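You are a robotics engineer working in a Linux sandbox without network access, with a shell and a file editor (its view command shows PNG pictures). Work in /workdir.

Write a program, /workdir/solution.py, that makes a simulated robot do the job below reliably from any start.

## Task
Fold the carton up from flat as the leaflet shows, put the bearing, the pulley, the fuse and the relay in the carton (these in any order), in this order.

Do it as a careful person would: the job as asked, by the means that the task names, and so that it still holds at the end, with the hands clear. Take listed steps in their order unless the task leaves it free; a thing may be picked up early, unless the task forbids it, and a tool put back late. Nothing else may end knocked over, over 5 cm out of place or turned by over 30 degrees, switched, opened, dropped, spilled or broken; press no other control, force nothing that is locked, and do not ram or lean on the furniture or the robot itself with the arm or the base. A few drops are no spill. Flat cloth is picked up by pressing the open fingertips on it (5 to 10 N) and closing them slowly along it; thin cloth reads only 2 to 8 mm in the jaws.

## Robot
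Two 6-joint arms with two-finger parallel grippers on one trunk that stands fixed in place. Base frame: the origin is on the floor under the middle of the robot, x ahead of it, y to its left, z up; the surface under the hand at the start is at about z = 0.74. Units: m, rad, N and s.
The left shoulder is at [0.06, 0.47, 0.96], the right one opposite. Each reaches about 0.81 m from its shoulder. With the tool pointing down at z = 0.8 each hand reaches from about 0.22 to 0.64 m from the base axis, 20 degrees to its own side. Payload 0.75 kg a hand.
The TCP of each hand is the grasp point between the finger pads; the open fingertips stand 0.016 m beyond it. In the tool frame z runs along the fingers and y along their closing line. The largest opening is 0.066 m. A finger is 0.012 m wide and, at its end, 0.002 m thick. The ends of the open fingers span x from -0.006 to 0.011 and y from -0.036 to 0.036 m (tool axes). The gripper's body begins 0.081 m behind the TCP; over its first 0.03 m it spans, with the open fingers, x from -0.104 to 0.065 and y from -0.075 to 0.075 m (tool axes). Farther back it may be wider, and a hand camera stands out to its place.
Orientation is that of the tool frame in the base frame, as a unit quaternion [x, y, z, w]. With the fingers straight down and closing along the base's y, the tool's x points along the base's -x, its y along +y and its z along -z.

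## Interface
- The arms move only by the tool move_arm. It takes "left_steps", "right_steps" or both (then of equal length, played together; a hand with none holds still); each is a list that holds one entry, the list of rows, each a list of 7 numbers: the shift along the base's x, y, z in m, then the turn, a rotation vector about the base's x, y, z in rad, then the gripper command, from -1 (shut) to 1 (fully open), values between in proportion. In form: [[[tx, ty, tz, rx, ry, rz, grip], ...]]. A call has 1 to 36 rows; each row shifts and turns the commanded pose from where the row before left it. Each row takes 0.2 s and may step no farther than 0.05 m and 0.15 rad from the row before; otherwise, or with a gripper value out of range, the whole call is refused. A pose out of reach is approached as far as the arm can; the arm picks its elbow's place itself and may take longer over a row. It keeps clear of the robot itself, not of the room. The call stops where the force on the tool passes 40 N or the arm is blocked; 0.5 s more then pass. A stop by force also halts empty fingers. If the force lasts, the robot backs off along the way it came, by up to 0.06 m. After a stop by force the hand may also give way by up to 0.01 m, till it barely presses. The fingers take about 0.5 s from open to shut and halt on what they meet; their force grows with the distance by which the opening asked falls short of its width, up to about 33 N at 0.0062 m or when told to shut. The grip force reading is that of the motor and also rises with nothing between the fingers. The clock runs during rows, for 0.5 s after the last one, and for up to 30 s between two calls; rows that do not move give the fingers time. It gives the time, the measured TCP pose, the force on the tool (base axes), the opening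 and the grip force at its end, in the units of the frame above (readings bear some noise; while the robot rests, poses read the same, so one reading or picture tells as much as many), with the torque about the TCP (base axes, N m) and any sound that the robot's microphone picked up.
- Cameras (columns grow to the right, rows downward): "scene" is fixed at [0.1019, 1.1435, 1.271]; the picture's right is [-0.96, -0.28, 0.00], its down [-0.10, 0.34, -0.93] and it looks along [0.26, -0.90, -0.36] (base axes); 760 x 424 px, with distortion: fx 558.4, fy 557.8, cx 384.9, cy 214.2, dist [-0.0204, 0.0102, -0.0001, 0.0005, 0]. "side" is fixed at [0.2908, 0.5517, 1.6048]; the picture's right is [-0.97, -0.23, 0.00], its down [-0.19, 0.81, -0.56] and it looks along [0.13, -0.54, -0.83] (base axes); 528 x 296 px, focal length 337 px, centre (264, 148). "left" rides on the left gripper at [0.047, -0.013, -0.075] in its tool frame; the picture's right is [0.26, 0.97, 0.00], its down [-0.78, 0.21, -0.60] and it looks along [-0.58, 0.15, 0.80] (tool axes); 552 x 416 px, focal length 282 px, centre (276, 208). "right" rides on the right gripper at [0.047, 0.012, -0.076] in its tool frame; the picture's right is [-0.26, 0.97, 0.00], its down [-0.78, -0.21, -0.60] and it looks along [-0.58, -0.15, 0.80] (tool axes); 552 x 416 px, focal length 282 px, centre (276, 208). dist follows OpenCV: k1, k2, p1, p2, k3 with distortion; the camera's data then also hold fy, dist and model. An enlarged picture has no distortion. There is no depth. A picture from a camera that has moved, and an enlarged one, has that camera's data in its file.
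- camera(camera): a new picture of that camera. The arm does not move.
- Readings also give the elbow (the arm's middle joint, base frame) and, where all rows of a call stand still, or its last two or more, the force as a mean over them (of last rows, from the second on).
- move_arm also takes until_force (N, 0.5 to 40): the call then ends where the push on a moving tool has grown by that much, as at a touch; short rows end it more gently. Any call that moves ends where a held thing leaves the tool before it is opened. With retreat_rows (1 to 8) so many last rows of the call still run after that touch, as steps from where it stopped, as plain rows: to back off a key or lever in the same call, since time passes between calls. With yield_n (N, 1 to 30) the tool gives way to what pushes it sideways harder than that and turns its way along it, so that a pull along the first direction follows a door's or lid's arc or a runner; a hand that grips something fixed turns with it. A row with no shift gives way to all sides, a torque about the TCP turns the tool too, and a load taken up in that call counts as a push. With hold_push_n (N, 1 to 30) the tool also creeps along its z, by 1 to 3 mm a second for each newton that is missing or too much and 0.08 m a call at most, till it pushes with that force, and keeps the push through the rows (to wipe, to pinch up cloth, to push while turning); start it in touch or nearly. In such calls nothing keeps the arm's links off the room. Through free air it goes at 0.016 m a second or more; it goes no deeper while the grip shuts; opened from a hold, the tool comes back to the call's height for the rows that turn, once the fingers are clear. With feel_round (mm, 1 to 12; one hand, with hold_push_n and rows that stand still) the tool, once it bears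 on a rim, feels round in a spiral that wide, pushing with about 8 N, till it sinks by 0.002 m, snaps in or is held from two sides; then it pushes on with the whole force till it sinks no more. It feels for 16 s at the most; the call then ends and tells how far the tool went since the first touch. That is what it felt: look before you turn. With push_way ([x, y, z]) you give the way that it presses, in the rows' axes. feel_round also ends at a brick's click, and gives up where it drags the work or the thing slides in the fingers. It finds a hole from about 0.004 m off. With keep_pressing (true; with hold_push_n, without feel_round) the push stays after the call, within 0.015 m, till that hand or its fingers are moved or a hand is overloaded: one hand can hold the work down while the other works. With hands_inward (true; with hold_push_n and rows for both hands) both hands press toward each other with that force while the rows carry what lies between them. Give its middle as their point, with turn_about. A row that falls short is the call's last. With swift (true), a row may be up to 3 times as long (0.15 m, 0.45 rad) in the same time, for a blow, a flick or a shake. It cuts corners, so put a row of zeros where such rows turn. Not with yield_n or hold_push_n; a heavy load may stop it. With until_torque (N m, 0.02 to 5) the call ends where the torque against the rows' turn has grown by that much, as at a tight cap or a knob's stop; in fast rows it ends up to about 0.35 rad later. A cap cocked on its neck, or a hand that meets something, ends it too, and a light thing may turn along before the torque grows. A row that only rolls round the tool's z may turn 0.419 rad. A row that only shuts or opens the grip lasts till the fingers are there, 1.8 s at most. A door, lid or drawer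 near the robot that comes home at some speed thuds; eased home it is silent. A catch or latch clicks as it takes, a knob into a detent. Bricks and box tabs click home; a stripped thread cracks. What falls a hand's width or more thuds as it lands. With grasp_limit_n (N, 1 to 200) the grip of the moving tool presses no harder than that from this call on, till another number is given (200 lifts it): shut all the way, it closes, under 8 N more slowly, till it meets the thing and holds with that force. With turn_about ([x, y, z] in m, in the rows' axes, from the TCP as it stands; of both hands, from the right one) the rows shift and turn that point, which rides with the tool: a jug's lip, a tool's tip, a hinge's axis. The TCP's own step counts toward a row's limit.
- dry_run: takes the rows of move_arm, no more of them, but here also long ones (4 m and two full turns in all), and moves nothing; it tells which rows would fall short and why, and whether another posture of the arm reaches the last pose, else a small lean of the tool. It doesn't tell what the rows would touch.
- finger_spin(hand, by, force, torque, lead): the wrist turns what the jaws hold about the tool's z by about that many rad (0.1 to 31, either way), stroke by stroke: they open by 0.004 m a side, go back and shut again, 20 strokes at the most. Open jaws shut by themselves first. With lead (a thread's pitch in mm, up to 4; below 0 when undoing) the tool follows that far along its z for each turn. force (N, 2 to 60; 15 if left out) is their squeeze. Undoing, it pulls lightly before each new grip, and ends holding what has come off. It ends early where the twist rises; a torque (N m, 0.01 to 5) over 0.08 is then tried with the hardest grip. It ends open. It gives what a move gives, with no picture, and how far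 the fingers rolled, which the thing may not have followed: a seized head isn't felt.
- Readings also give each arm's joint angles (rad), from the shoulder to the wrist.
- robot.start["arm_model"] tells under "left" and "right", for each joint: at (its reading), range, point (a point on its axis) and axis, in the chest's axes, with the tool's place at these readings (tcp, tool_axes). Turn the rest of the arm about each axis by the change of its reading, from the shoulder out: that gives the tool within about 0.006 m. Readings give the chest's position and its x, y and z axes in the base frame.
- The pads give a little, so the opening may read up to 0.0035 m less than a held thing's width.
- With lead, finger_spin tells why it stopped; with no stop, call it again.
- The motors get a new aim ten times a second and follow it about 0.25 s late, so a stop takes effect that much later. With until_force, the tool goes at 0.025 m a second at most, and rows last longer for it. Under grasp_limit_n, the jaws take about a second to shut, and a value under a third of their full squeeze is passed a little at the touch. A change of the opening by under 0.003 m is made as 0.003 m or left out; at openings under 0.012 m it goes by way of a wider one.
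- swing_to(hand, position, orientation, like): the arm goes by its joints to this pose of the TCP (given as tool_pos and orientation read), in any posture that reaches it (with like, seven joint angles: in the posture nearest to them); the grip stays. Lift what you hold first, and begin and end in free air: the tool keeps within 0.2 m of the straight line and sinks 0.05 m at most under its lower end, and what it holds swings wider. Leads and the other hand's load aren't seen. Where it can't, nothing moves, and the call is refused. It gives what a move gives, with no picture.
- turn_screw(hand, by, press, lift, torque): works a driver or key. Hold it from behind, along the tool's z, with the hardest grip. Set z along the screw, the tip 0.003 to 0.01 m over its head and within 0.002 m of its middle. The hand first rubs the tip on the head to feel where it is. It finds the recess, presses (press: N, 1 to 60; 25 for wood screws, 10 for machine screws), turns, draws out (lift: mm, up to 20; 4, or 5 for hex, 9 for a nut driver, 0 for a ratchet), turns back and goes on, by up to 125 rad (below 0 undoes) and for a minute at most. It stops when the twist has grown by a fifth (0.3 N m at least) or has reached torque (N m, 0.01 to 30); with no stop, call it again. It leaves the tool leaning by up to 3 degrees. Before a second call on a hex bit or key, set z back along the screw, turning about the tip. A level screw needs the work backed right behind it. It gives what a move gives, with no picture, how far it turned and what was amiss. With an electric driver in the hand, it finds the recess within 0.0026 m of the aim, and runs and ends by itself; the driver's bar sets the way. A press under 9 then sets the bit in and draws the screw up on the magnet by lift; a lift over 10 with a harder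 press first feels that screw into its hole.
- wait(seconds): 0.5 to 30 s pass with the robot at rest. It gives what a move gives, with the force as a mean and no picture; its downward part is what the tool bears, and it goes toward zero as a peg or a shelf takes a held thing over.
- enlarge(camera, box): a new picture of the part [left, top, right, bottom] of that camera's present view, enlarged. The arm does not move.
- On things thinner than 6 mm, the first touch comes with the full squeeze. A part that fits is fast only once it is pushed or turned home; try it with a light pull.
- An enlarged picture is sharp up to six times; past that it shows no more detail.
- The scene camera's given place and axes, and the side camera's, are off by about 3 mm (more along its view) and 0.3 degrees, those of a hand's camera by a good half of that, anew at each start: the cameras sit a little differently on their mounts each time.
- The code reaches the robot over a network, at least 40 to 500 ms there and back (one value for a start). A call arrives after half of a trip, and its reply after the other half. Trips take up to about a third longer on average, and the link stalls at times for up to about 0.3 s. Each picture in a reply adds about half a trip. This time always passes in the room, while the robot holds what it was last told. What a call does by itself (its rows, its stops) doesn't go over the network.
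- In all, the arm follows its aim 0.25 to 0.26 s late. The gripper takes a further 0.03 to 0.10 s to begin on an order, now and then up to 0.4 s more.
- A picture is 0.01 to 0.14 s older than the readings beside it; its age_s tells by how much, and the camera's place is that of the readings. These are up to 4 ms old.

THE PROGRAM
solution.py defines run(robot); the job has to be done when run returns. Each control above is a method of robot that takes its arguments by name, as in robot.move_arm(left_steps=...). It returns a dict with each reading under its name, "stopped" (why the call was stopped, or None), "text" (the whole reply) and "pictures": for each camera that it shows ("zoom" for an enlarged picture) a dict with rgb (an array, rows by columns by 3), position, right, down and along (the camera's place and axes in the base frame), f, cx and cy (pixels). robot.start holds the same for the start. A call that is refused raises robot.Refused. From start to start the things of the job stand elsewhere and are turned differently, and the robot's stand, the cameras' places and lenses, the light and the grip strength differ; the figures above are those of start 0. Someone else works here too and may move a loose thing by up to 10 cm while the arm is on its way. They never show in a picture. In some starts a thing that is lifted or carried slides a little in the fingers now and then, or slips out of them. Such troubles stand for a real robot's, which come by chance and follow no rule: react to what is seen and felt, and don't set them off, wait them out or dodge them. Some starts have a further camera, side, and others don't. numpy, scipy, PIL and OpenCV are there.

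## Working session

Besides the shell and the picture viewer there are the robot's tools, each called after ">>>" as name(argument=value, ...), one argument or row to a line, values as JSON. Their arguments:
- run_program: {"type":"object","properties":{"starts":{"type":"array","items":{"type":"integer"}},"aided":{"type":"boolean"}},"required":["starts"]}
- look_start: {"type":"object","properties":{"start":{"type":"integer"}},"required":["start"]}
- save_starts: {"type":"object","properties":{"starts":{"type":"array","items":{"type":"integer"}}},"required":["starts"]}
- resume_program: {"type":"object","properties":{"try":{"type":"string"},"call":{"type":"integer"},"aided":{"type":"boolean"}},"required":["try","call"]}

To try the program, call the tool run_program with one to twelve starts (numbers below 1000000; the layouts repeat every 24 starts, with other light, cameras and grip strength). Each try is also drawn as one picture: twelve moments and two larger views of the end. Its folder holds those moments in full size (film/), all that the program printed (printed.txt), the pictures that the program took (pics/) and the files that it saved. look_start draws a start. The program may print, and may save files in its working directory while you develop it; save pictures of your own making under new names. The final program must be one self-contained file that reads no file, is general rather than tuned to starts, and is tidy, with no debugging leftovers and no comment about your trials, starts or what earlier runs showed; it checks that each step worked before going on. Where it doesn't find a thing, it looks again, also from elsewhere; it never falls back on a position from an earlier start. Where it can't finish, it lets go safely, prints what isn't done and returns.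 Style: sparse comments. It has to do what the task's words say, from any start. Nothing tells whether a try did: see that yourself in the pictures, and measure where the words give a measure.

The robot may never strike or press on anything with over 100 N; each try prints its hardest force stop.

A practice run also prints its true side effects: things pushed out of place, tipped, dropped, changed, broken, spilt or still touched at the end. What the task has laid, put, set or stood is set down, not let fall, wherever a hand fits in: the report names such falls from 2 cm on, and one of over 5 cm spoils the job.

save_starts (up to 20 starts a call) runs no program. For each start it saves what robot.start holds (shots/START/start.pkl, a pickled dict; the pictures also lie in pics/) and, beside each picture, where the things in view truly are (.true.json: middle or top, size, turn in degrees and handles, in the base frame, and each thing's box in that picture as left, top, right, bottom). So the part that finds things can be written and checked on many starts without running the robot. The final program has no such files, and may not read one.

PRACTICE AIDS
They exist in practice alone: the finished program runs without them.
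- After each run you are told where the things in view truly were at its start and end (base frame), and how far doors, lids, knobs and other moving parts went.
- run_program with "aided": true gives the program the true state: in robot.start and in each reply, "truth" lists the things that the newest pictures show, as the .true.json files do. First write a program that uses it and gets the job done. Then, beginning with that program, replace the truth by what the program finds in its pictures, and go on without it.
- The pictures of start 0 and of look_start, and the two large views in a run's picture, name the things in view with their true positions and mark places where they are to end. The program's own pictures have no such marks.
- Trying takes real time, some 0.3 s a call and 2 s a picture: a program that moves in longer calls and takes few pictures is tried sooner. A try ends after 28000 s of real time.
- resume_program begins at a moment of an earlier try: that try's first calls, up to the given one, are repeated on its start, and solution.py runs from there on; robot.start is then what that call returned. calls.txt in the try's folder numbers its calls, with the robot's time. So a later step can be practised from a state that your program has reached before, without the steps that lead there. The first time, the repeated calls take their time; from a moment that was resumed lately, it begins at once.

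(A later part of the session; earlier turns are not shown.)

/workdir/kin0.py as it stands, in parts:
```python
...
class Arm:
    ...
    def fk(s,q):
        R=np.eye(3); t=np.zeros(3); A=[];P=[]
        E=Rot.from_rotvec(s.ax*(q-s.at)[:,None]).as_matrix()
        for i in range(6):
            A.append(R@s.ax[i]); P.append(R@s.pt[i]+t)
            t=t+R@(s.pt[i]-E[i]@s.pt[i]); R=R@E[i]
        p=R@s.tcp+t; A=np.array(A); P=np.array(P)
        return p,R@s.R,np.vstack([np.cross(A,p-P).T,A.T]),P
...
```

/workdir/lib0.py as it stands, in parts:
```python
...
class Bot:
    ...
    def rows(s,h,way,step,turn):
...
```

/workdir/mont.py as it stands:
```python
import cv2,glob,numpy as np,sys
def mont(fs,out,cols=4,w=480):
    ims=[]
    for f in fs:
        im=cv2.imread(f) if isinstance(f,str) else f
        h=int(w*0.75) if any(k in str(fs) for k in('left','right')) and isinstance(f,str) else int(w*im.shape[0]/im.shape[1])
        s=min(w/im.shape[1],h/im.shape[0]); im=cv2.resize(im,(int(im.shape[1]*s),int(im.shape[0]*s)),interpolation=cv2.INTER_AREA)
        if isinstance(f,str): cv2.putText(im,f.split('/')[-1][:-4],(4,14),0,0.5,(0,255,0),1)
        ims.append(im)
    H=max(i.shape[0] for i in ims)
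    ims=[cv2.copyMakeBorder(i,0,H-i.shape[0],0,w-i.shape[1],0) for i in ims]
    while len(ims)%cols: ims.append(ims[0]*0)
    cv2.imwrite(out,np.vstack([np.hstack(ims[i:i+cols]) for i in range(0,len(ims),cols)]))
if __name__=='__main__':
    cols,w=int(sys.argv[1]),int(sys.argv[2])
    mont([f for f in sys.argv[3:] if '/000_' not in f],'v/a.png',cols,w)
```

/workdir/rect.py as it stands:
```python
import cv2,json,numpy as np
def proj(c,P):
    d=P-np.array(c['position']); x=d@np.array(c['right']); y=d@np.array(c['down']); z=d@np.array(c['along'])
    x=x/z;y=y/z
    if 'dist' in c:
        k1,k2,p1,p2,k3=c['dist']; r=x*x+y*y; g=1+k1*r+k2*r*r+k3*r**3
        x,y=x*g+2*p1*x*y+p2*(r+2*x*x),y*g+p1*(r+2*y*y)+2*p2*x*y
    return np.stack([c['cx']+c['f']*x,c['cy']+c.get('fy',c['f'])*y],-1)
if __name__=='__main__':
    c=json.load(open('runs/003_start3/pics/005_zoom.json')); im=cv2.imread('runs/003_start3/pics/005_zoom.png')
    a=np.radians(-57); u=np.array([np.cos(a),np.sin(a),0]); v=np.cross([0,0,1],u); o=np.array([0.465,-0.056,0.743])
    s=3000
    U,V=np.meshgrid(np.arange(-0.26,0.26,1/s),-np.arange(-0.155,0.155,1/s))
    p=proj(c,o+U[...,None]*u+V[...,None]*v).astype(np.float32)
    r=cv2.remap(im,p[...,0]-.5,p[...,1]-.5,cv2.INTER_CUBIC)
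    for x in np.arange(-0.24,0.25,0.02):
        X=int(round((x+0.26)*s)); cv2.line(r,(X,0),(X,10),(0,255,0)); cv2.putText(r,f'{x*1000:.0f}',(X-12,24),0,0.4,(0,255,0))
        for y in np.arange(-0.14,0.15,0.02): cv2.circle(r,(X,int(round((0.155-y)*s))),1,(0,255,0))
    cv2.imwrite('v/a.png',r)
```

View /workdir/v/a.png

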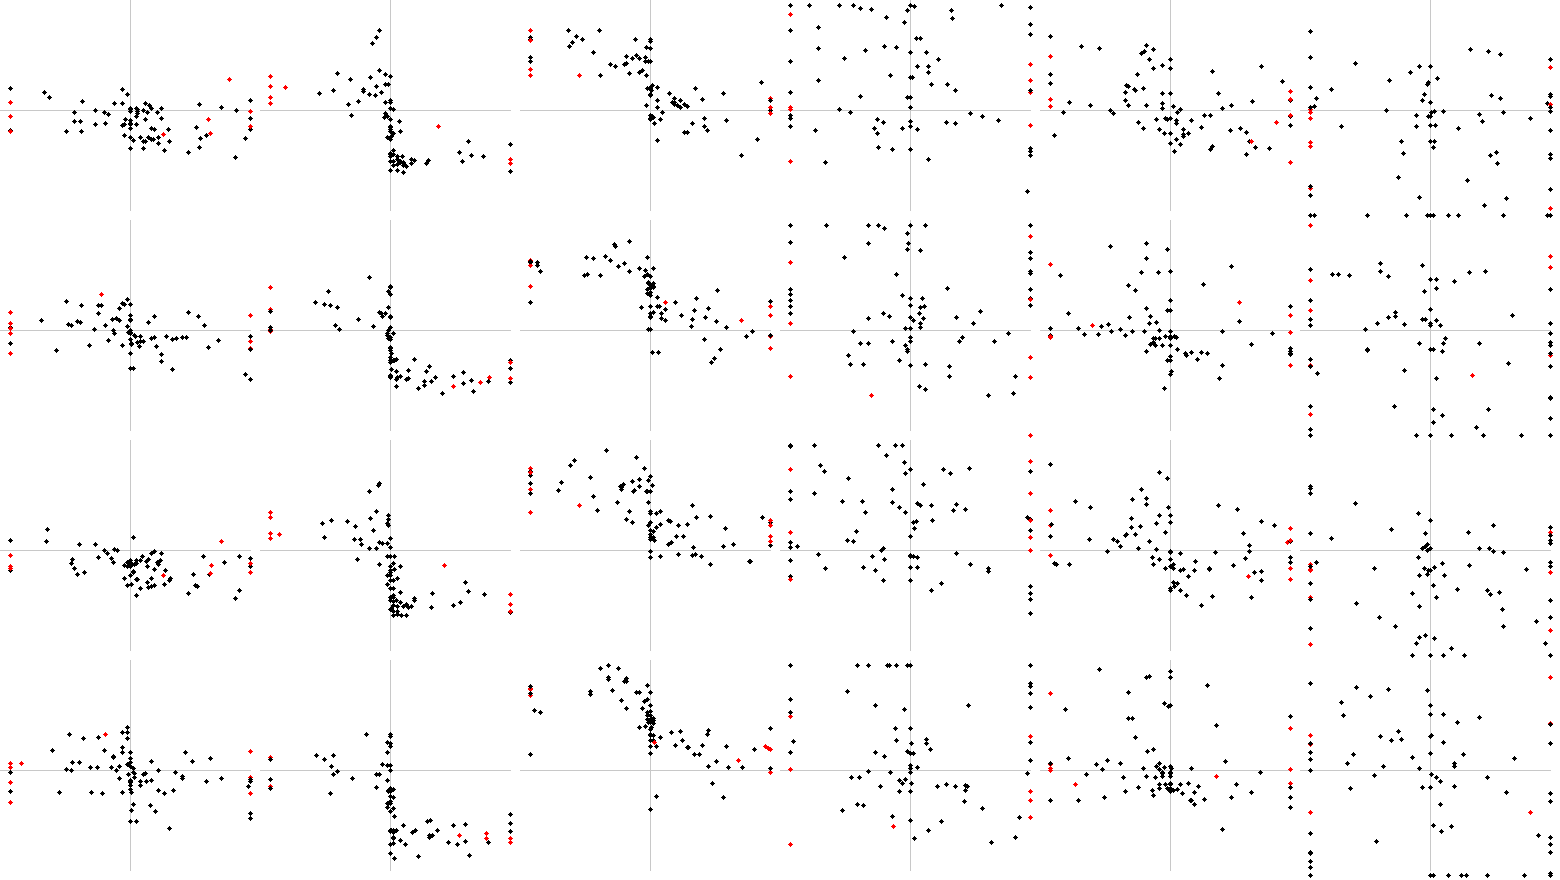

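```bash
cd /workdir; cat > t3.py <<'E'
from kin0 import *
from scipy.optimize import least_squares
np.set_printoptions(suppress=True,linewidth=170,precision=2)
def grav(arm,q,com):
    p,R,J,P=arm.fk(q); A=J[3:].T
    hand=p+R@[com[0],0,com[1]]
    t=np.zeros(6)
    for m,c,n in((0.8,(P[1]+P[2])/2,2),(0.9,P[3],3),(0.9,hand,6)):
        t[:n]+=np.sum(A[:n]*np.cross(c-P[:n],[0,0,-9.81*m]),1)
    return t
for run in(1,2):
    m,ca,cp,out=pickle.load(open(f'runs/005_start{run}/fr.pkl','rb')); st={'arm_model':m,'chest axes':ca,'chest position':cp}
    for h in('left','right'):
        arm=Arm(st,h); rows=[]
        for o in out:
            (p,R),q,F,Tq,(pr,Rr)=o[h]; J=arm.fk(q)[2]
            e=np.r_[pr-p,Rot.from_matrix(Rr@R.T).as_rotvec()]
            rows.append((q,np.linalg.inv(J),np.linalg.solve(J,e),J,J.T@np.r_[F,Tq]))
        Q,Ji,D,J,T=map(np.array,zip(*rows)); dq=np.diff(Q,axis=0,prepend=Q[:1]); mv=np.abs(dq)>0.0025; mv[::9]=False
        G0=np.array([grav(arm,q,(0,-.11)) for q in Q]); G1=np.array([grav(arm,q,(-.01,-.11)) for q in Q])-G0
        def res(x):
            return D-(Ji@x[:6]-x[6:12]*np.sign(dq)+x[12:18]*(G0+x[18]*G1))
        r=least_squares(lambda x:np.r_[res(x)[mv]*1000,x[12:18]*10],np.zeros(19),loss='soft_l1'); x=r.x
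        R_=res(x)
        print(run,h,'off',x[:6]*1000,'b',x[6:12]*1000,'g',x[12:18]*1000,x[18].round(2),'rms',np.array([R_[mv[:,j],j].std() for j in range(6)])*1000)
        D2=D-Ji@x[:6]-x[12:18]*(G0+x[18]*G1)
        print('    kp',np.array([np.polyfit(D2[:,j],T[:,j],1)[0] for j in range(6)]),'corr',np.array([np.corrcoef(D2[:,j],T[:,j])[0,1] for j in range(6)]))
E
python3 t3.py
```

```text
1 left off [-5.34  2.24  0.15 -9.9  11.46 -1.18] b [ 2.13 12.81  8.57  3.3   3.7   1.48] g [-0.    1.   -1.57 -8.64  0.8   8.1 ] 45.52 rms [ 5.6   3.99  4.55 11.59  7.48 17.5 ]
    kp [  9.58  37.36 217.7    2.08 -47.13  -0.04] corr [ 0.15  0.41  0.9   0.13 -0.34 -0.01]
1 right off [  3.72   5.3   14.89  31.32 -27.08   8.49] b [ 3.09 11.79  7.29  2.8   4.26  4.76] g [  -0.      3.63    5.55   54.07   56.66 -161.28] -3.22 rms [ 4.62  5.41  5.73 10.33  5.35 14.78]
    kp [  8.21  28.29 170.76  -0.98 -15.1   -0.3 ] corr [ 0.09  0.39  0.71 -0.07 -0.09 -0.1 ]
2 left off [-4.78  3.15  0.8  -6.8  10.11 -0.2 ] b [ 1.47 12.33  7.99  4.47  3.99  3.62] g [ 0.    1.23 -1.12 -8.17  0.15  3.06] 39.37 rms [ 5.    4.26  4.68 11.04  6.09 16.19]
    kp [ 21.78  41.58 206.39   0.95 -61.05  -0.35] corr [ 0.27  0.54  0.85  0.07 -0.39 -0.12]
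2 right off [  3.58   4.63  16.15  32.2  -30.6   14.31] b [ 3.2  12.39  8.38  5.56  5.94  5.98] g [   0.      3.57    5.91   59.02   55.49 -220.32] -3.61 rms [ 4.92  5.67  6.76 10.97  7.18 15.78]
    kp [ 11.99  29.15 182.82  -2.02 -19.67   0.01] corr [ 0.15  0.39  0.77 -0.13 -0.14  0.  ]
```

```bash
cd /workdir; cat > t4.py <<'E'
from kin0 import *
np.set_printoptions(suppress=True,linewidth=170,precision=1)
m,ca,cp,out=pickle.load(open(f'runs/005_start1/fr.pkl','rb')); st={'arm_model':m,'chest axes':ca,'chest position':cp}
h='left'; arm=Arm(st,h); q0=arm.at
for o in out[:36]:
    (p,R),q,F,Tq,(pr,Rr)=o[h]; J=arm.fk(q)[2]
    e=np.r_[pr-p,Rot.from_matrix(Rr@R.T).as_rotvec()]
    print('dq',((q-q0)*1000).round().astype(int),'D',(np.linalg.solve(J,e)*1000).round().astype(int),'e',(e*1000).round().astype(int),'T',J.T@np.r_[F,Tq],'q5',q[4].round(2)); q0=q
E
python3 t4.py
```

```text
dq [ -398  -170   900  -353 -1281    25] D [ -3 -22   0  63  10 -61] e [  0   0   7 -10  -4   1] T [ 0.1 -1.3 -1.4  0.1 -0.4  0.1] q5 0.18
dq [ 215  -26   85 -490   27  697] D [-2 -1  1  2 -3  0] e [ 0  0  0 -4  0  2] T [ 0.   0.6 -2.  -0.1 -0.9  0. ] q5 0.21
dq [ 131    9   -3 -373   53  424] D [ -6 -21  18   0 -12  -2] e [ -3   3   3 -10   2  -2] T [-0.  -0.2  1.4  0.2  0.1  0.1] q5 0.26
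dq [ -54   -3    0   78  -53 -126] D [  4   0   8 -32   3  31] e [-2  1 -1  6 -2 -3] T [ 0.6  0.8 -1.2 -0.1 -0.5 -0.1] q5 0.21
dq [ -37    7   20 -288  -71  276] D [  1 -19   1   0   2   5] e [  1  -1   7 -14 -12   4] T [ 0.3 -0.4 -0.8  0.  -0.   0.1] q5 0.14
dq [ -5  -2  18  30  -7 -59] D [ -4  -3   2  11  -6 -10] e [ 0  1  0 -4  4  2] T [ 0.2 -0.  -3.  -0.1 -0.4  0.1] q5 0.13
dq [-17   0   2 -56  -9  47] D [  0 -15   9 -49  -2  50] e [ -1   0   4 -10  -8   0] T [ 0.2  0.1  0.1 -0.1  0.2 -0.1] q5 0.12
dq [  0   5   0 -93   0  96] D [ -7 -19   6 -14 -12  12] e [  0   0   6 -17  -6  -2] T [-0.2 -0.2  0.6  0.1  0.   0.1] q5 0.12
dq [ 0  0  0 -5  0  1] D [ -6 -19   4   6 -11 -10] e [  0   0   5 -14  -6  -3] T [-0.3 -0.4  0.   0.1  0.   0.1] q5 0.12
dq [ -318   223  -573  1793   594 -1364] D [  2 -18  28  -5 -18  -4] e [ -5   3   0   3 -11  -5] T [-0.   0.3  2.5 -0.3  1.3 -0.1] q5 0.72
dq [  5  62 -89 -18  66 -27] D [  0 -16  26  -4 -15  10] e [-4  3  0  1 -4 11] T [ 0.4  1.3  3.3 -0.   1.5  0.1] q5 0.78
dq [  4  48  74  59 -77 -66] D [ -1 -18   9  -2 -10   7] e [  1   1   5  -5 -16   9] T [ 0.1 -1.5 -1.3  0.  -0.2 -0.1] q5 0.7
dq [10  0 15  0 -5  9] D [-4 -6  2  3  0 -2] e [ 1  1  2 -3 -3  4] T [-0.5 -1.  -2.1  0.1 -0.9  0. ] q5 0.7
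dq [  21   46  -52 -115   57   78] D [ -2 -16  24  -1 -13   4] e [-3  3  1 -1 -4  8] T [ 0.1  0.6  2.9 -0.   1.5  0. ] q5 0.76
dq [ 12  26 -49  30  27  -5] D [ -1 -17  25  -4 -12   5] e [-4  4  1  2 -4  6] T [ 0.   0.5  3.1 -0.3  1.6 -0.1] q5 0.78
dq [ 18   5  -2 -33 -18  33] D [ -1 -17   8   5  -5  -2] e [  0   0   6  -9 -11   4] T [ 0.1 -1.5 -1.3  0.2 -0.2  0. ] q5 0.77
dq [ 0  0  5 -2 -3  4] D [ -3 -17   9   4  -4  -4] e [  0   1   5  -7 -10   2] T [-0.3 -1.6 -1.4  0.1 -0.2  0. ] q5 0.76
dq [0 2 0 0 0 0] D [ -2 -15   9   3  -3  -3] e [ 0  1  4 -6 -8  1] T [-0.1 -1.4 -0.5  0.1  0.2  0. ] q5 0.76
dq [   22  -171   175   503    71 -1170] D [ -8  10   7  19  -5 -14] e [ 0  2 -5 -5 11 11] T [-1.   0.7 -2.4  0.1 -2.  -0.1] q5 0.83
dq [  44   52 -105  -13   91   49] D [ -6 -12  19  13  -4  -1] e [-2  3  1 -6  8 15] T [ 0.5  0.7  3.2 -0.5  1.5  0. ] q5 0.92
dq [ -14  143 -106  -17   40  -19] D [ -2 -11  25  22  -7 -11] e [ -5   1   0 -11  10  10] T [ 1.1  0.9  3.2 -0.4  1.6  0.1] q5 0.96
dq [ 26   2  30  -9 -40  40] D [ -6  -1   9  21  -1 -17] e [ -1   0   0 -13   7   5] T [-0.7 -0.6 -2.   0.4 -0.9  0.1] q5 0.92
dq [  4   0  20  25 -16 -29] D [-5 -4  6  9  0 -2] e [ 0  1  1 -5  4 10] T [-0.4 -0.6 -1.1  0.  -0.4 -0.1] q5 0.91
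dq [ 12   0  16  12 -28  -9] D [-8  3  4 14  6 -5] e [ 0  2 -1 -5 15 11] T [-0.6 -0.6 -2.   0.3 -0.9 -0. ] q5 0.88
dq [ 16   0   5  12 -29   0] D [ -8  -5   5  15   7 -12] e [  0   1   2 -11   7   4] T [-0.8 -0.9 -1.5  0.1 -0.5 -0. ] q5 0.85
dq [ -4   0  13  11 -18 -18] D [ -4  -9   5  19   7 -13] e [ -1  -1   4 -16   4   3] T [-0.2 -1.6 -1.9  0.3 -0.3 -0.1] q5 0.83
dq [ 0  2  1  0 -5  2] D [ -5  -8   6  20   3 -15] e [  0   0   4 -16   3   5] T [-0.3 -1.3 -1.8  0.4 -0.4  0. ] q5 0.83
dq [ 110 -423  374 -650 -375  522] D [ -6   3   1  30   3 -29] e [-1  1 -2 -4 13 -1] T [-0.1  0.6 -2.2  0.1 -1.3  0.1] q5 0.45
dq [ 51   0  -2 -61  87  51] D [ -9   3  12  30   4 -31] e [-4  4 -5  4 23 -1] T [0.1 2.  1.9 0.1 0.3 0.1] q5 0.54
dq [  26   14   28 -186  -87  134] D [ -9 -18  -4  43  13 -45] e [  0   0   6 -13   6  -1] T [-0.3 -1.6 -1.2 -0.  -0.1  0.1] q5 0.45
dq [  19   96  -12 -159  -67  152] D [-10 -20  18  47   3 -49] e [-4  5  2 -4 15  1] T [-0.9 -0.3  2.1  0.   1.4  0.1] q5 0.39
dq [  2   9  -7  -4   9 -16] D [ -9 -19  20  25  -8 -32] e [-2  4  2 -7  4 -4] T [-0.4  1.   3.1  0.1  1.2 -0.1] q5 0.4
dq [-23  16 -23  61  -2 -77] D [ -5 -17  15  38   0 -44] e [-4  3  2 -5  9 -7] T [ 0.2  0.4  2.6  0.1  1.  -0. ] q5 0.39
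dq [ -5  14 -16   4  14  25] D [  2 -17  16  26  -4 -27] e [-5  1  2 -8  6 -8] T [0.  0.2 2.6 0.3 1.1 0.1] q5 0.41
dq [-16   0  -1  28   9 -42] D [ -5 -14  16  36  -6 -42] e [ -4   2   1  -8   8 -10] T [-0.1  0.8  2.   0.   0.7 -0.1] q5 0.42
dq [ 0  0  0  3  4 -2] D [ -4 -15  17  30  -5 -35] e [-4  2  1 -7  8 -7] T [ 0.2  0.9  2.5  0.1  0.9 -0.1] q5 0.42
```

```bash
cd /workdir
cat > lib1.py <<'E'
import numpy as np, json, pickle, time, cv2
from scipy.spatial.transform import Rotation as Rot
LOG=open('log.txt','w')
def log(*a):
    print(*[np.round(x,4).tolist() if isinstance(x,(np.ndarray,list,tuple,float,np.floating)) else x for x in a],file=LOG,flush=True)
Z=np.array([0,0,1.])
def unit(v):
    v=np.asarray(v,float); return v/np.linalg.norm(v)
def frame(z,y):
    z=unit(z); y=unit(np.asarray(y,float)-np.dot(y,z)*z); return np.column_stack([np.cross(y,z),y,z])
def rot(w): return Rot.from_rotvec(w).as_matrix()
def rotvec(R): return Rot.from_matrix(R).as_rotvec()
K=[0,1,3,4,5,6]
BAND=np.array([.002,.012,.008,.004,.004,.003])
class Arm:
    def __init__(s,start,h):
        m=start['arm_model'][h]; s.h=h
        C=np.array(start['chest axes']).T; o=np.array(start['chest position'])
        s.at=np.array(m['at'])[K]; s.pt=np.array(m['point'])[K]@C.T+o; s.ax=np.array(m['axis'])[K]@C.T; s.ax/=np.linalg.norm(s.ax,axis=1)[:,None]
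        s.tcp=C@m['tcp']+o; s.R=Rot.from_matrix(C@np.array(m['tool_axes']).T).as_matrix(); s.lim=np.array(m['range'])[K]
        s.off=np.zeros(6); s.read(start); s.cmd=s.raw; s.aim=s.q.copy(); s.sgn=np.zeros(6); s.bias=np.zeros(6); s.grip=float(np.clip(s.opening/0.033-1,-1,1))
    def read(s,r):
        h=s.h; s.raw=np.array(r[h+'_tool_pos']),Rot.from_quat(r[h+'_orientation']).as_matrix()
        q=np.array(r[h+'_joint angles'])[K]; p,R,J,_=s.fk(q)
        W=np.array([1e4]*3+[1e3]*3); e=np.r_[s.raw[0]-p,rotvec(s.raw[1]@R.T)]*W; J=J*W[:,None]
        s.q=q+np.linalg.solve(J.T@J+np.eye(6)/0.002**2,J.T@e); s.opening=r[h+'_opening']; s.force=np.array(r[h+'_ft_force'])
    def pose(s): return s.fk(s.q+s.off)[:2]
    def goal(s): return s.fk(s.aim+s.off)[:2]
    def fk(s,q):
        R=np.eye(3); t=np.zeros(3); A=[];P=[]
        E=Rot.from_rotvec(s.ax*(q-s.at)[:,None]).as_matrix()
        for i in range(6):
            A.append(R@s.ax[i]); P.append(R@s.pt[i]+t)
            t=t+R@(s.pt[i]-E[i]@s.pt[i]); R=R@E[i]
        p=R@s.tcp+t; A=np.array(A); P=np.array(P)
        return p,R@s.R,np.vstack([np.cross(A,p-P).T,A.T]),P
    def ik(s,p,R,q=None):
        q=(s.at if q is None else q).copy()
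        for i in range(60):
            a,B,J,_=s.fk(q); e=np.r_[p-a,rotvec(R@B.T)]
            W=np.array([1,1,1,.2,.2,.2]); J=J*W[:,None]; e=e*W
            if np.linalg.norm(e)<1e-4: break
            d=np.linalg.solve(J.T@J+1e-4*np.eye(6),J.T@e); q=np.clip(q+d/max(1,abs(d).max()/0.3),s.lim[:,0],s.lim[:,1])
        return q,np.linalg.norm(e)
    def rows(s,way,step,turn):
        p,R=s.goal(); out=[]; ref=s.q.copy()
        for P,S,g in way:
            P=p if P is None else np.asarray(P,float); S=R if S is None else S
            s.grip=s.grip if g is None else g
            w=rotvec(S@R.T); n=max(1,int(np.ceil(max(np.linalg.norm(P-p)/step,np.linalg.norm(w)/turn)-1e-6)))
            for t in np.arange(1,n+1)/n:
                q,e=s.ik(p+t*(P-p),rot(t*w)@R,s.aim+s.off); q=q-s.off
                if e>1e-3: log('UNREACH',s.h,P,e)
                d=q-ref; mv=np.abs(d)>0.0015; s.sgn[mv]=np.sign(d[mv]); ref[mv]=q[mv]; s.aim=q
                a,B=s.fk(q+BAND*s.sgn+s.bias)[:2]
                dp=a-s.cmd[0]; dw=rotvec(B@s.cmd[1].T); m=int(np.ceil(max(np.linalg.norm(dp)/0.049,np.linalg.norm(dw)/0.148,1e-3)))
                out+=[[*map(float,dp/m),*map(float,dw/m),float(s.grip)]]*m; s.cmd=a,B
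            p,R=P,S
        return out
class Bot:
    def __init__(s,robot):
        s.r=robot; s.last=robot.start; s.recs=[]
        s.arm={h:Arm(robot.start,h) for h in('left','right')}; s.L,s.R=s.arm['left'],s.arm['right']
    def go(s,step=0.035,turn=0.12,free=True,kw={},note='',**ways):
        q0={h:s.arm[h].q.copy() for h in ways}
        rows={h:s.arm[h].rows(w,step,turn) for h,w in ways.items()}
        n=max(map(len,rows.values()))
        for h in rows: rows[h]+=[[0.]*6+[s.arm[h].grip]]*(n-len(rows[h]))
        for i in range(0,n,36):
            s.last=s.r.move_arm(**{h+'_steps':[rows[h][i:i+36]] for h in rows},**kw)
            if s.last['stopped']:
                log('STOP',s.last['stopped']); break
        for a in s.arm.values(): a.read(s.last)
        for h in rows:
            a=s.arm[h]; p,R=a.pose(); P,S=a.goal()
            if free:
                mv=np.abs(a.q-q0[h])>0.002; a.bias+=np.clip(a.aim-a.q,-.03,.03)*np.where(mv,0.8,0.5)
            log(note,h[0],'err',((p-P)*1000).round(1),np.degrees(rotvec(R@S.T)).round(1),'F',a.force,'op',a.opening,'q5',a.q[4].round(2))
        extra=[l for l in s.last['text'].split('\n') if not l.startswith(('t:','left','right','chest'))]
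        if extra: log('  TXT',' | '.join(extra))
        if 'truth' in s.last and not free: log('     ',angles(s.last))
        return s.last
    def settle(s,*hs,tol=0.0015):
        for k in range(3):
            bad=[h for h in hs if np.linalg.norm(s.arm[h].pose()[0]-s.arm[h].goal()[0])>tol]
            if not bad: break
            s.go(note='settle',**{h:[(None,None,None)] for h in bad})
    def cam(s,c):
        r=s.r.camera(camera=c); s.rec(c,r); return r
    def zoom(s,c,box):
        r=s.r.enlarge(camera=c,box=[int(b) for b in box]); s.rec(c,r); return r
    def see(s,c,p,size=0.3):
        C=s.r.start['pictures'][c] if c in s.r.start['pictures'] else s.cam(c)['pictures'][c]
        s.r.start['pictures'][c]=C
        d=p-C['position']; z=d@C['along']; x=C['cx']+C['f']*(d@C['right'])/z; y=C['cy']+C['f']*(d@C['down'])/z; w=C['f']*size/z/2
        H,W=C['rgb'].shape[:2]
        return s.zoom(c,[max(0,x-w),max(0,y-w*.56),min(W,x+w),min(H,y+w*.56)])
    def rec(s,c,r):
        s.recs.append((c,{k:v for k,v in r.items()},{h:(a.q,a.pose()) for h,a in s.arm.items()}))
    def save(s): pickle.dump(s.recs,open('recs.pkl','wb'))
def truth(r): return {t['name']:t for t in r.get('truth',[])}
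def angles(r):
    T=truth(r)
    return ' '.join(f"{''.join(w[0] for w in n.split()[1:])}={t['now']:.0f}" for n,t in sorted(T.items()) if 'now' in t and abs(t['now'])>0.5)+(f" c={T['carton']['centre']} {T['carton']['yaw']} tilt {T['carton']['tilt']}" if 'carton' in T else '')
E
cat > e3.py <<'E'
def run(robot):
    b=Bot(robot)
    b.L.off=np.radians([3.02,-0.57,1.05,-5.09,-3.48,3.14]); b.R.off=np.radians([-0.02,-0.44,0.54,0.98,-0.48,-2.88])
    C=robot.start['pictures']['scene']; p=np.array([0.42,-0.25,0.86]); d=unit(p-C['position']); r=unit(np.cross(d,Z)); dn=np.cross(d,r)
    for y,g in((r,1),(r,-1),(d,1)):
        R=frame(dn,y if y[1]+y[0]*0>-5 else y)
        if y is r: R=frame(dn,-r)
        b.go(right=[(p,R,g)]*4); b.settle('right')
        b.see('scene',p-0.07*dn,0.42)
    b.save()
E
cat lib1.py e3.py > solution.py
```

```text
(no output)
```

>>> run_program(
  starts=[4],
  aided=true,
)

```text
start 4: the program ran to its end; ended at 14 s after 11 calls; force stops 0; side effects: none; picture: runs/006_start4/film.png
truly, at the start (base frame, m): carton middle [0.412, -0.015, 0.741], turned -88.0 degrees; bearing middle [0.458, 0.274, 0.75], turned 107.0 degrees; carton inside top [0.416, -0.014, 0.743], turned -88.0 degrees; pulley middle [0.488, 0.381, 0.755], turned 166.0 degrees; fuse middle [0.283, -0.354, 0.754], turned 149.0 degrees; relay middle [0.627, -0.362, 0.756], turned 27.0 degrees; carton left front ear middle [0.302, 0.131, 0.741], turned to 0.0 degrees (shut 90.0, open 0.0); carton left outer wall middle [0.407, 0.133, 0.741], turned to 0.0 degrees (shut 90.0, open 0.0); carton left wall top middle [0.405, 0.165, 0.741], turned to 0.0 degrees (shut 90.0, open 0.0); carton left inner wall middle [0.404, 0.197, 0.741], turned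 to 0.0 degrees (shut 90.0, open 0.0); carton right front ear middle [0.314, -0.168, 0.741], turned to 0.0 degrees (shut 90.0, open 0.0); carton front wall middle [0.307, -0.019, 0.741], turned to 0.0 degrees (shut 90.0, open 0.0); carton right outer wall middle [0.418, -0.162, 0.741], turned to 0.0 degrees (shut 90.0, open 0.0); carton right wall top middle [0.42, -0.194, 0.741], turned to 0.0 degrees (shut 90.0, open 0.0); carton right inner wall middle [0.421, -0.226, 0.741], turned to 0.0 degrees (shut 90.0, open 0.0); carton left back ear middle [0.511, 0.139, 0.741], turned to 0.0 degrees (shut 90.0, open 0.0)
truly, at the end (base frame, m): carton middle [0.412, -0.015, 0.741], turned -88.0 degrees; bearing middle [0.458, 0.274, 0.75], turned 107.0 degrees; carton inside top [0.416, -0.014, 0.743], turned -88.0 degrees; pulley middle [0.488, 0.381, 0.755], turned 166.0 degrees; fuse middle [0.283, -0.354, 0.754], turned 149.0 degrees; relay middle [0.627, -0.362, 0.756], turned 27.0 degrees; carton right inner wall middle [0.421, -0.226, 0.741], turned to 0.0 degrees (shut 90.0, open 0.0); carton right wall top middle [0.42, -0.194, 0.741], turned to 0.0 degrees (shut 90.0, open 0.0); carton right outer wall middle [0.418, -0.162, 0.741], turned to 0.0 degrees (shut 90.0, open 0.0); carton right front ear middle [0.314, -0.168, 0.741], turned to 0.0 degrees (shut 90.0, open 0.0); carton right back ear middle [0.523, -0.16, 0.741], turned to 0.0 degrees (shut 90.0, open 0.0); carton front wall middle [0.307, -0.019, 0.741], turned to 0.0 degrees (shut 90.0, open 0.0); carton back wall middle [0.518, -0.01, 0.741], turned to 0.0 degrees (shut 90.0, open 0.0); carton left front ear middle [0.302, 0.131, 0.741], turned to 0.0 degrees (shut 90.0, open 0.0); carton left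 outer wall middle [0.407, 0.133, 0.741], turned to 0.0 degrees (shut 90.0, open 0.0); carton left wall top middle [0.405, 0.165, 0.741], turned to 0.0 degrees (shut 90.0, open 0.0)
truly, parts that move: carton left front ear turns from 90 (shut) to 0 (open) degrees: 0 at the start, 0 to 0 on the way, 0 at the end; carton left outer wall turns from 90 (shut) to 0 (open) degrees: 0 at the start, 0 to 0 on the way, 0 at the end; carton left wall top turns from 90 (shut) to 0 (open) degrees: 0 at the start, 0 to 0 on the way, 0 at the end; carton left inner wall turns from 90 (shut) to 0 (open) degrees: 0 at the start, 0 to 0 on the way, 0 at the end; carton right front ear turns from 90 (shut) to 0 (open) degrees: 0 at the start, 0 to 0 on the way, 0 at the end; carton front wall turns from 90 (shut) to 0 (open) degrees: 0 at the start, 0 to 0 on the way, 0 at the end; carton right outer wall turns from 90 (shut) to 0 (open) degrees: 0 at the start, 0 to 0 on the way, 0 at the end; carton right wall top turns from 90 (shut) to 0 (open) degrees: 0 at the start, 0 to 0 on the way, 0 at the end
```

```bash
cd /workdir; cat runs/006_start4/log.txt; cat > t5.py <<'E'
import pickle,cv2,numpy as np; from rect import proj
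recs=pickle.load(open('runs/006_start4/recs.pkl','rb')); ims=[]
for k,(c,r,a) in enumerate(recs):
    C=r['pictures']['zoom']; p,R=a['right'][1]; s=3500
    A,B=np.meshgrid(np.arange(-.09,.09,1/s) if k<2 else np.arange(-.12,.08,1/s),np.arange(-.17,.03,1/s))
    ax=R[:,1] if k<2 else R[:,0]
    q=proj(C,p+A[...,None]*ax+B[...,None]*R[:,2]).astype(np.float32)
    im=cv2.remap(C['rgb'][...,::-1],q[...,0]-.5,q[...,1]-.5,cv2.INTER_CUBIC); im=(255*(im/255.)**0.55).astype(np.uint8)
    for x in np.arange(-.12,.09,.01):
        for y in np.arange(-.17,.03,.01): cv2.circle(im,(int(round((x-A[0,0])*s)),int(round((y+.17)*s))),1 if min(abs(x),abs(y))>1e-6 else 2,(0,255,0) if min(abs(x),abs(y))>1e-6 else (0,0,255),-1)
    ims.append(im)
cv2.imwrite('v/a.png',np.hstack(ims))
E
python3 t5.py
```

```text
 r err [-1.7, -0.5, -0.7] [0.2, 1.3, -0.3] F [-7.0, -5.0, 1.7] op 0.0659 q5 1.67
settle r err [-0.9, -1.6, -2.7] [-0.1, 0.6, -0.5] F [11.5, 8.3, -1.5] op 0.0659 q5 1.66
settle r err [-0.7, -0.9, -1.7] [0.0, 0.3, -0.2] F [9.0, 7.1, -4.2] op 0.0659 q5 1.66
settle r err [1.3, 0.6, 1.9] [0.0, -0.1, 0.0] F [1.1, 0.4, -4.3] op 0.0659 q5 1.67
 r err [-0.7, -1.1, -1.4] [-0.3, -0.1, 0.4] F [10.3, 8.0, -3.1] op 0.0 q5 1.65
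settle r err [-0.8, 0.6, -0.6] [0.1, -0.0, 0.1] F [-6.9, -4.2, -0.7] op 0.0 q5 1.66
 r err [1.5, 1.2, -1.1] [-0.1, -1.1, 0.3] F [3.5, 2.0, -1.1] op 0.0655 q5 1.65
settle r err [-0.1, 0.3, -0.2] [-0.4, -0.4, 0.5] F [-2.9, -1.4, -1.5] op 0.0655 q5 1.66
```

View /workdir/v/a.png

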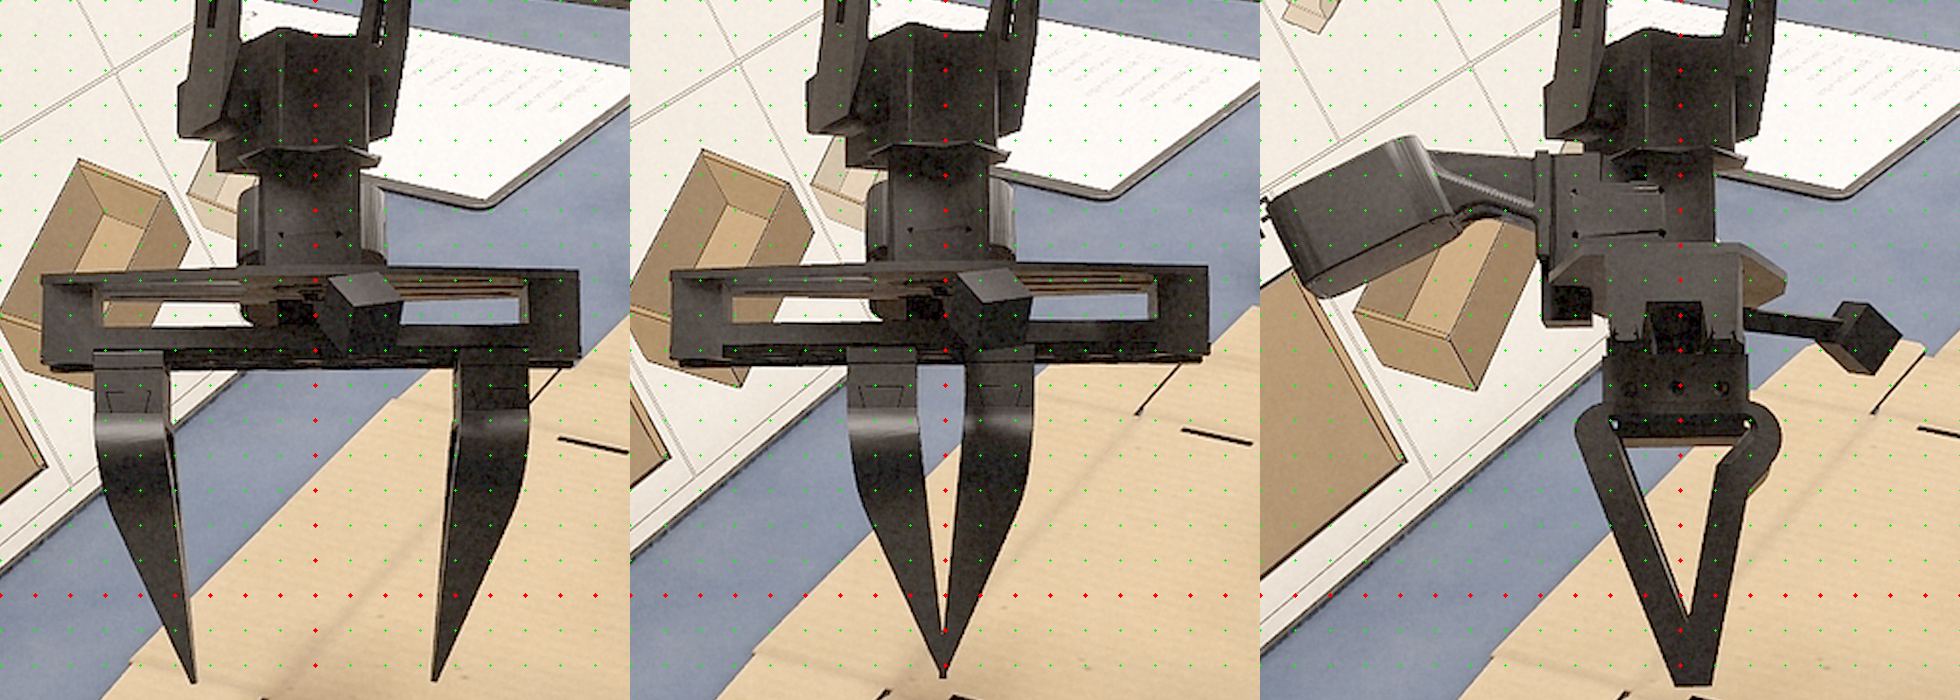

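```bash
cd /workdir
cat > com.py <<'E'
def setup(robot):
    global u,v,c,b
    b=Bot(robot); T=truth(robot.start)
    b.L.off=np.radians([3.02,-0.57,1.05,-5.09,-3.48,3.14]); b.R.off=np.radians([-0.02,-0.44,0.54,0.98,-0.48,-2.88])
    c=np.array([0.412,-0.015,0.74]); a=np.radians(-88); u=np.array([np.cos(a),np.sin(a),0]); v=np.cross(Z,u)
    return b
def P(U,V,H): return c+U*u+V*v+H*Z
def tip(p,R,g,f=0):
    return (p-R@[0.003,f*(g+1)*0.0165,0.016],R,g)
def tn(a): return np.tan(np.radians(a))
def cs(a): return np.cos(np.radians(a))
def sn(a): return np.sin(np.radians(a))
E
cat > e4.py <<'E'
def run(robot):
    b=setup(robot); b.cam('side')
    RH=frame(-Z-tn(25)*u,-v)
    RL=frame(-Z+tn(30)*v+tn(10)*u,-v)
    b.go(right=[tip(P(.1,-.03,.15),RH,-1),tip(P(.08,-.03,.02),RH,-1)],left=[tip(P(-.09,-.145,.15),RL,1,1),tip(P(-.06,-.145,.015),RL,1,1)])
    b.settle('left','right')
    for h in (.005,-.002,-.010): b.go(right=[tip(P(.08,-.03,h),RH,-1)],free=False,step=.005,note=f'hold{h}')
    for h in (.004,0,-.003): b.go(left=[tip(P(-.06,-.145,h),RL,1,1)],free=False,step=.005,note=f'down{h}')
    for V in (-.138,-.133,-.128): b.go(left=[tip(P(-.06,V,-.002),RL,1,1)],free=False,step=.005,note=f'in{V}')
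    b.see('scene',P(-.03,-.07,.03),.4)
    for a in (5,10,15,20,30,45,60,75,90):
        b.go(left=[tip(P(-.06,-.077-.049*cs(a),.049*sn(a)),RL,1,1)],free=False,step=.005,note=f'a{a}')
        if a in(15,45,90): b.see('scene',P(-.03,-.07,.03),.4)
    for a in (75,60,45,30,15):
        b.go(left=[tip(P(-.06,-.077-.049*cs(a),.049*sn(a)),RL,1,1)],free=False,step=.005,note=f'back{a}')
    b.see('scene',P(-.03,-.07,.03),.4)
    b.save()
E
cat lib1.py com.py e4.py > solution.py
```

```text
(no output)
```

>>> run_program(
  starts=[4],
  aided=true,
)

```text
start 4: the program ran to its end; ended at 45 s after 31 calls; force stops 1, the hardest at 40 N; side effects: carton45 is still touched; picture: runs/007_start4/film.png
truly, at the start (base frame, m): carton middle [0.412, -0.015, 0.741], turned -88.0 degrees; bearing middle [0.458, 0.274, 0.75], turned 107.0 degrees; carton inside top [0.416, -0.014, 0.743], turned -88.0 degrees; pulley middle [0.488, 0.381, 0.755], turned 166.0 degrees; fuse middle [0.283, -0.354, 0.754], turned 149.0 degrees; relay middle [0.627, -0.362, 0.756], turned 27.0 degrees; carton left front ear middle [0.302, 0.131, 0.741], turned to 0.0 degrees (shut 90.0, open 0.0); carton left outer wall middle [0.407, 0.133, 0.741], turned to 0.0 degrees (shut 90.0, open 0.0); carton left wall top middle [0.405, 0.165, 0.741], turned to 0.0 degrees (shut 90.0, open 0.0); carton left inner wall middle [0.404, 0.197, 0.741], turned to 0.0 degrees (shut 90.0, open 0.0); carton right front ear middle [0.314, -0.168, 0.741], turned to 0.0 degrees (shut 90.0, open 0.0); carton front wall middle [0.307, -0.019, 0.741], turned to 0.0 degrees (shut 90.0, open 0.0); carton right outer wall middle [0.418, -0.162, 0.741], turned to 0.0 degrees (shut 90.0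, open 0.0); carton right wall top middle [0.42, -0.194, 0.741], turned to 0.0 degrees (shut 90.0, open 0.0); carton right inner wall middle [0.421, -0.226, 0.741], turned to 0.0 degrees (shut 90.0, open 0.0); carton left back ear middle [0.511, 0.139, 0.741], turned to 0.0 degrees (shut 90.0, open 0.0)
truly, at the end (base frame, m): carton middle [0.419, -0.007, 0.741], turned -88.0 degrees; bearing middle [0.458, 0.274, 0.75], turned 107.0 degrees; carton inside top [0.423, -0.007, 0.743], turned -88.0 degrees; pulley middle [0.488, 0.381, 0.755], turned 166.0 degrees; fuse middle [0.283, -0.354, 0.754], turned 149.0 degrees; relay middle [0.627, -0.362, 0.756], turned 27.0 degrees; carton right outer wall middle [0.424, -0.155, 0.742], turned to 0.0 degrees (shut 90.0, open 0.0); carton front wall middle [0.313, -0.012, 0.742], turned to 0.1 degrees (shut 90.0, open 0.0); carton right front ear middle [0.32, -0.161, 0.742], turned to 0.0 degrees (shut 90.0, open 0.0); carton left front ear middle [0.309, 0.138, 0.742], turned to -0.0 degrees (shut 90.0, open 0.0); carton right wall top middle [0.425, -0.187, 0.742], turned to -0.0 degrees (shut 90.0, open 0.0); carton right inner wall middle [0.427, -0.219, 0.742], turned to -0.0 degrees (shut 90.0, open 0.0); carton left outer wall middle [0.413, 0.14, 0.742], turned to 0.2 degrees (shut 90.0, open 0.0); carton right back ear middle [0.528, -0.153, 0.742], turned to 0.0 degrees (shut 90.0, open 0.0); carton back wall middle [0.524, -0.003, 0.742], turned to 0.1 degrees (shut 90.0, open 0.0); carton left wall top middle [0.412, 0.172, 0.742], turned to -0.0 degrees (shut 90.0, open 0.0)
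truly, parts that move: carton left front ear turns from 90 (shut) to 0 (open) degrees: 0 at the start, 0 to 0 on the way, -0 at the end; carton left outer wall turns from 90 (shut) to 0 (open) degrees: 0 at the start, 0 to 0.3 on the way, 0.2 at the end; carton left wall top turns from 90 (shut) to 0 (open) degrees: 0 at the start, 0 to 0 on the way, -0 at the end; carton left inner wall turns from 90 (shut) to 0 (open) degrees: 0 at the start, 0 to 0 on the way, 0 at the end; carton right front ear turns from 90 (shut) to 0 (open) degrees: 0 at the start, 0 to 0 on the way, 0 at the end; carton front wall turns from 90 (shut) to 0 (open) degrees: 0 at the start, 0 to 0.1 on the way, 0.1 at the end; carton right outer wall turns from 90 (shut) to 0 (open) degrees: 0 at the start, 0 to 0 on the way, 0 at the end; carton right wall top turns from 90 (shut) to 0 (open) degrees: 0 at the start, 0 to 0 on the way, -0 at the end
```

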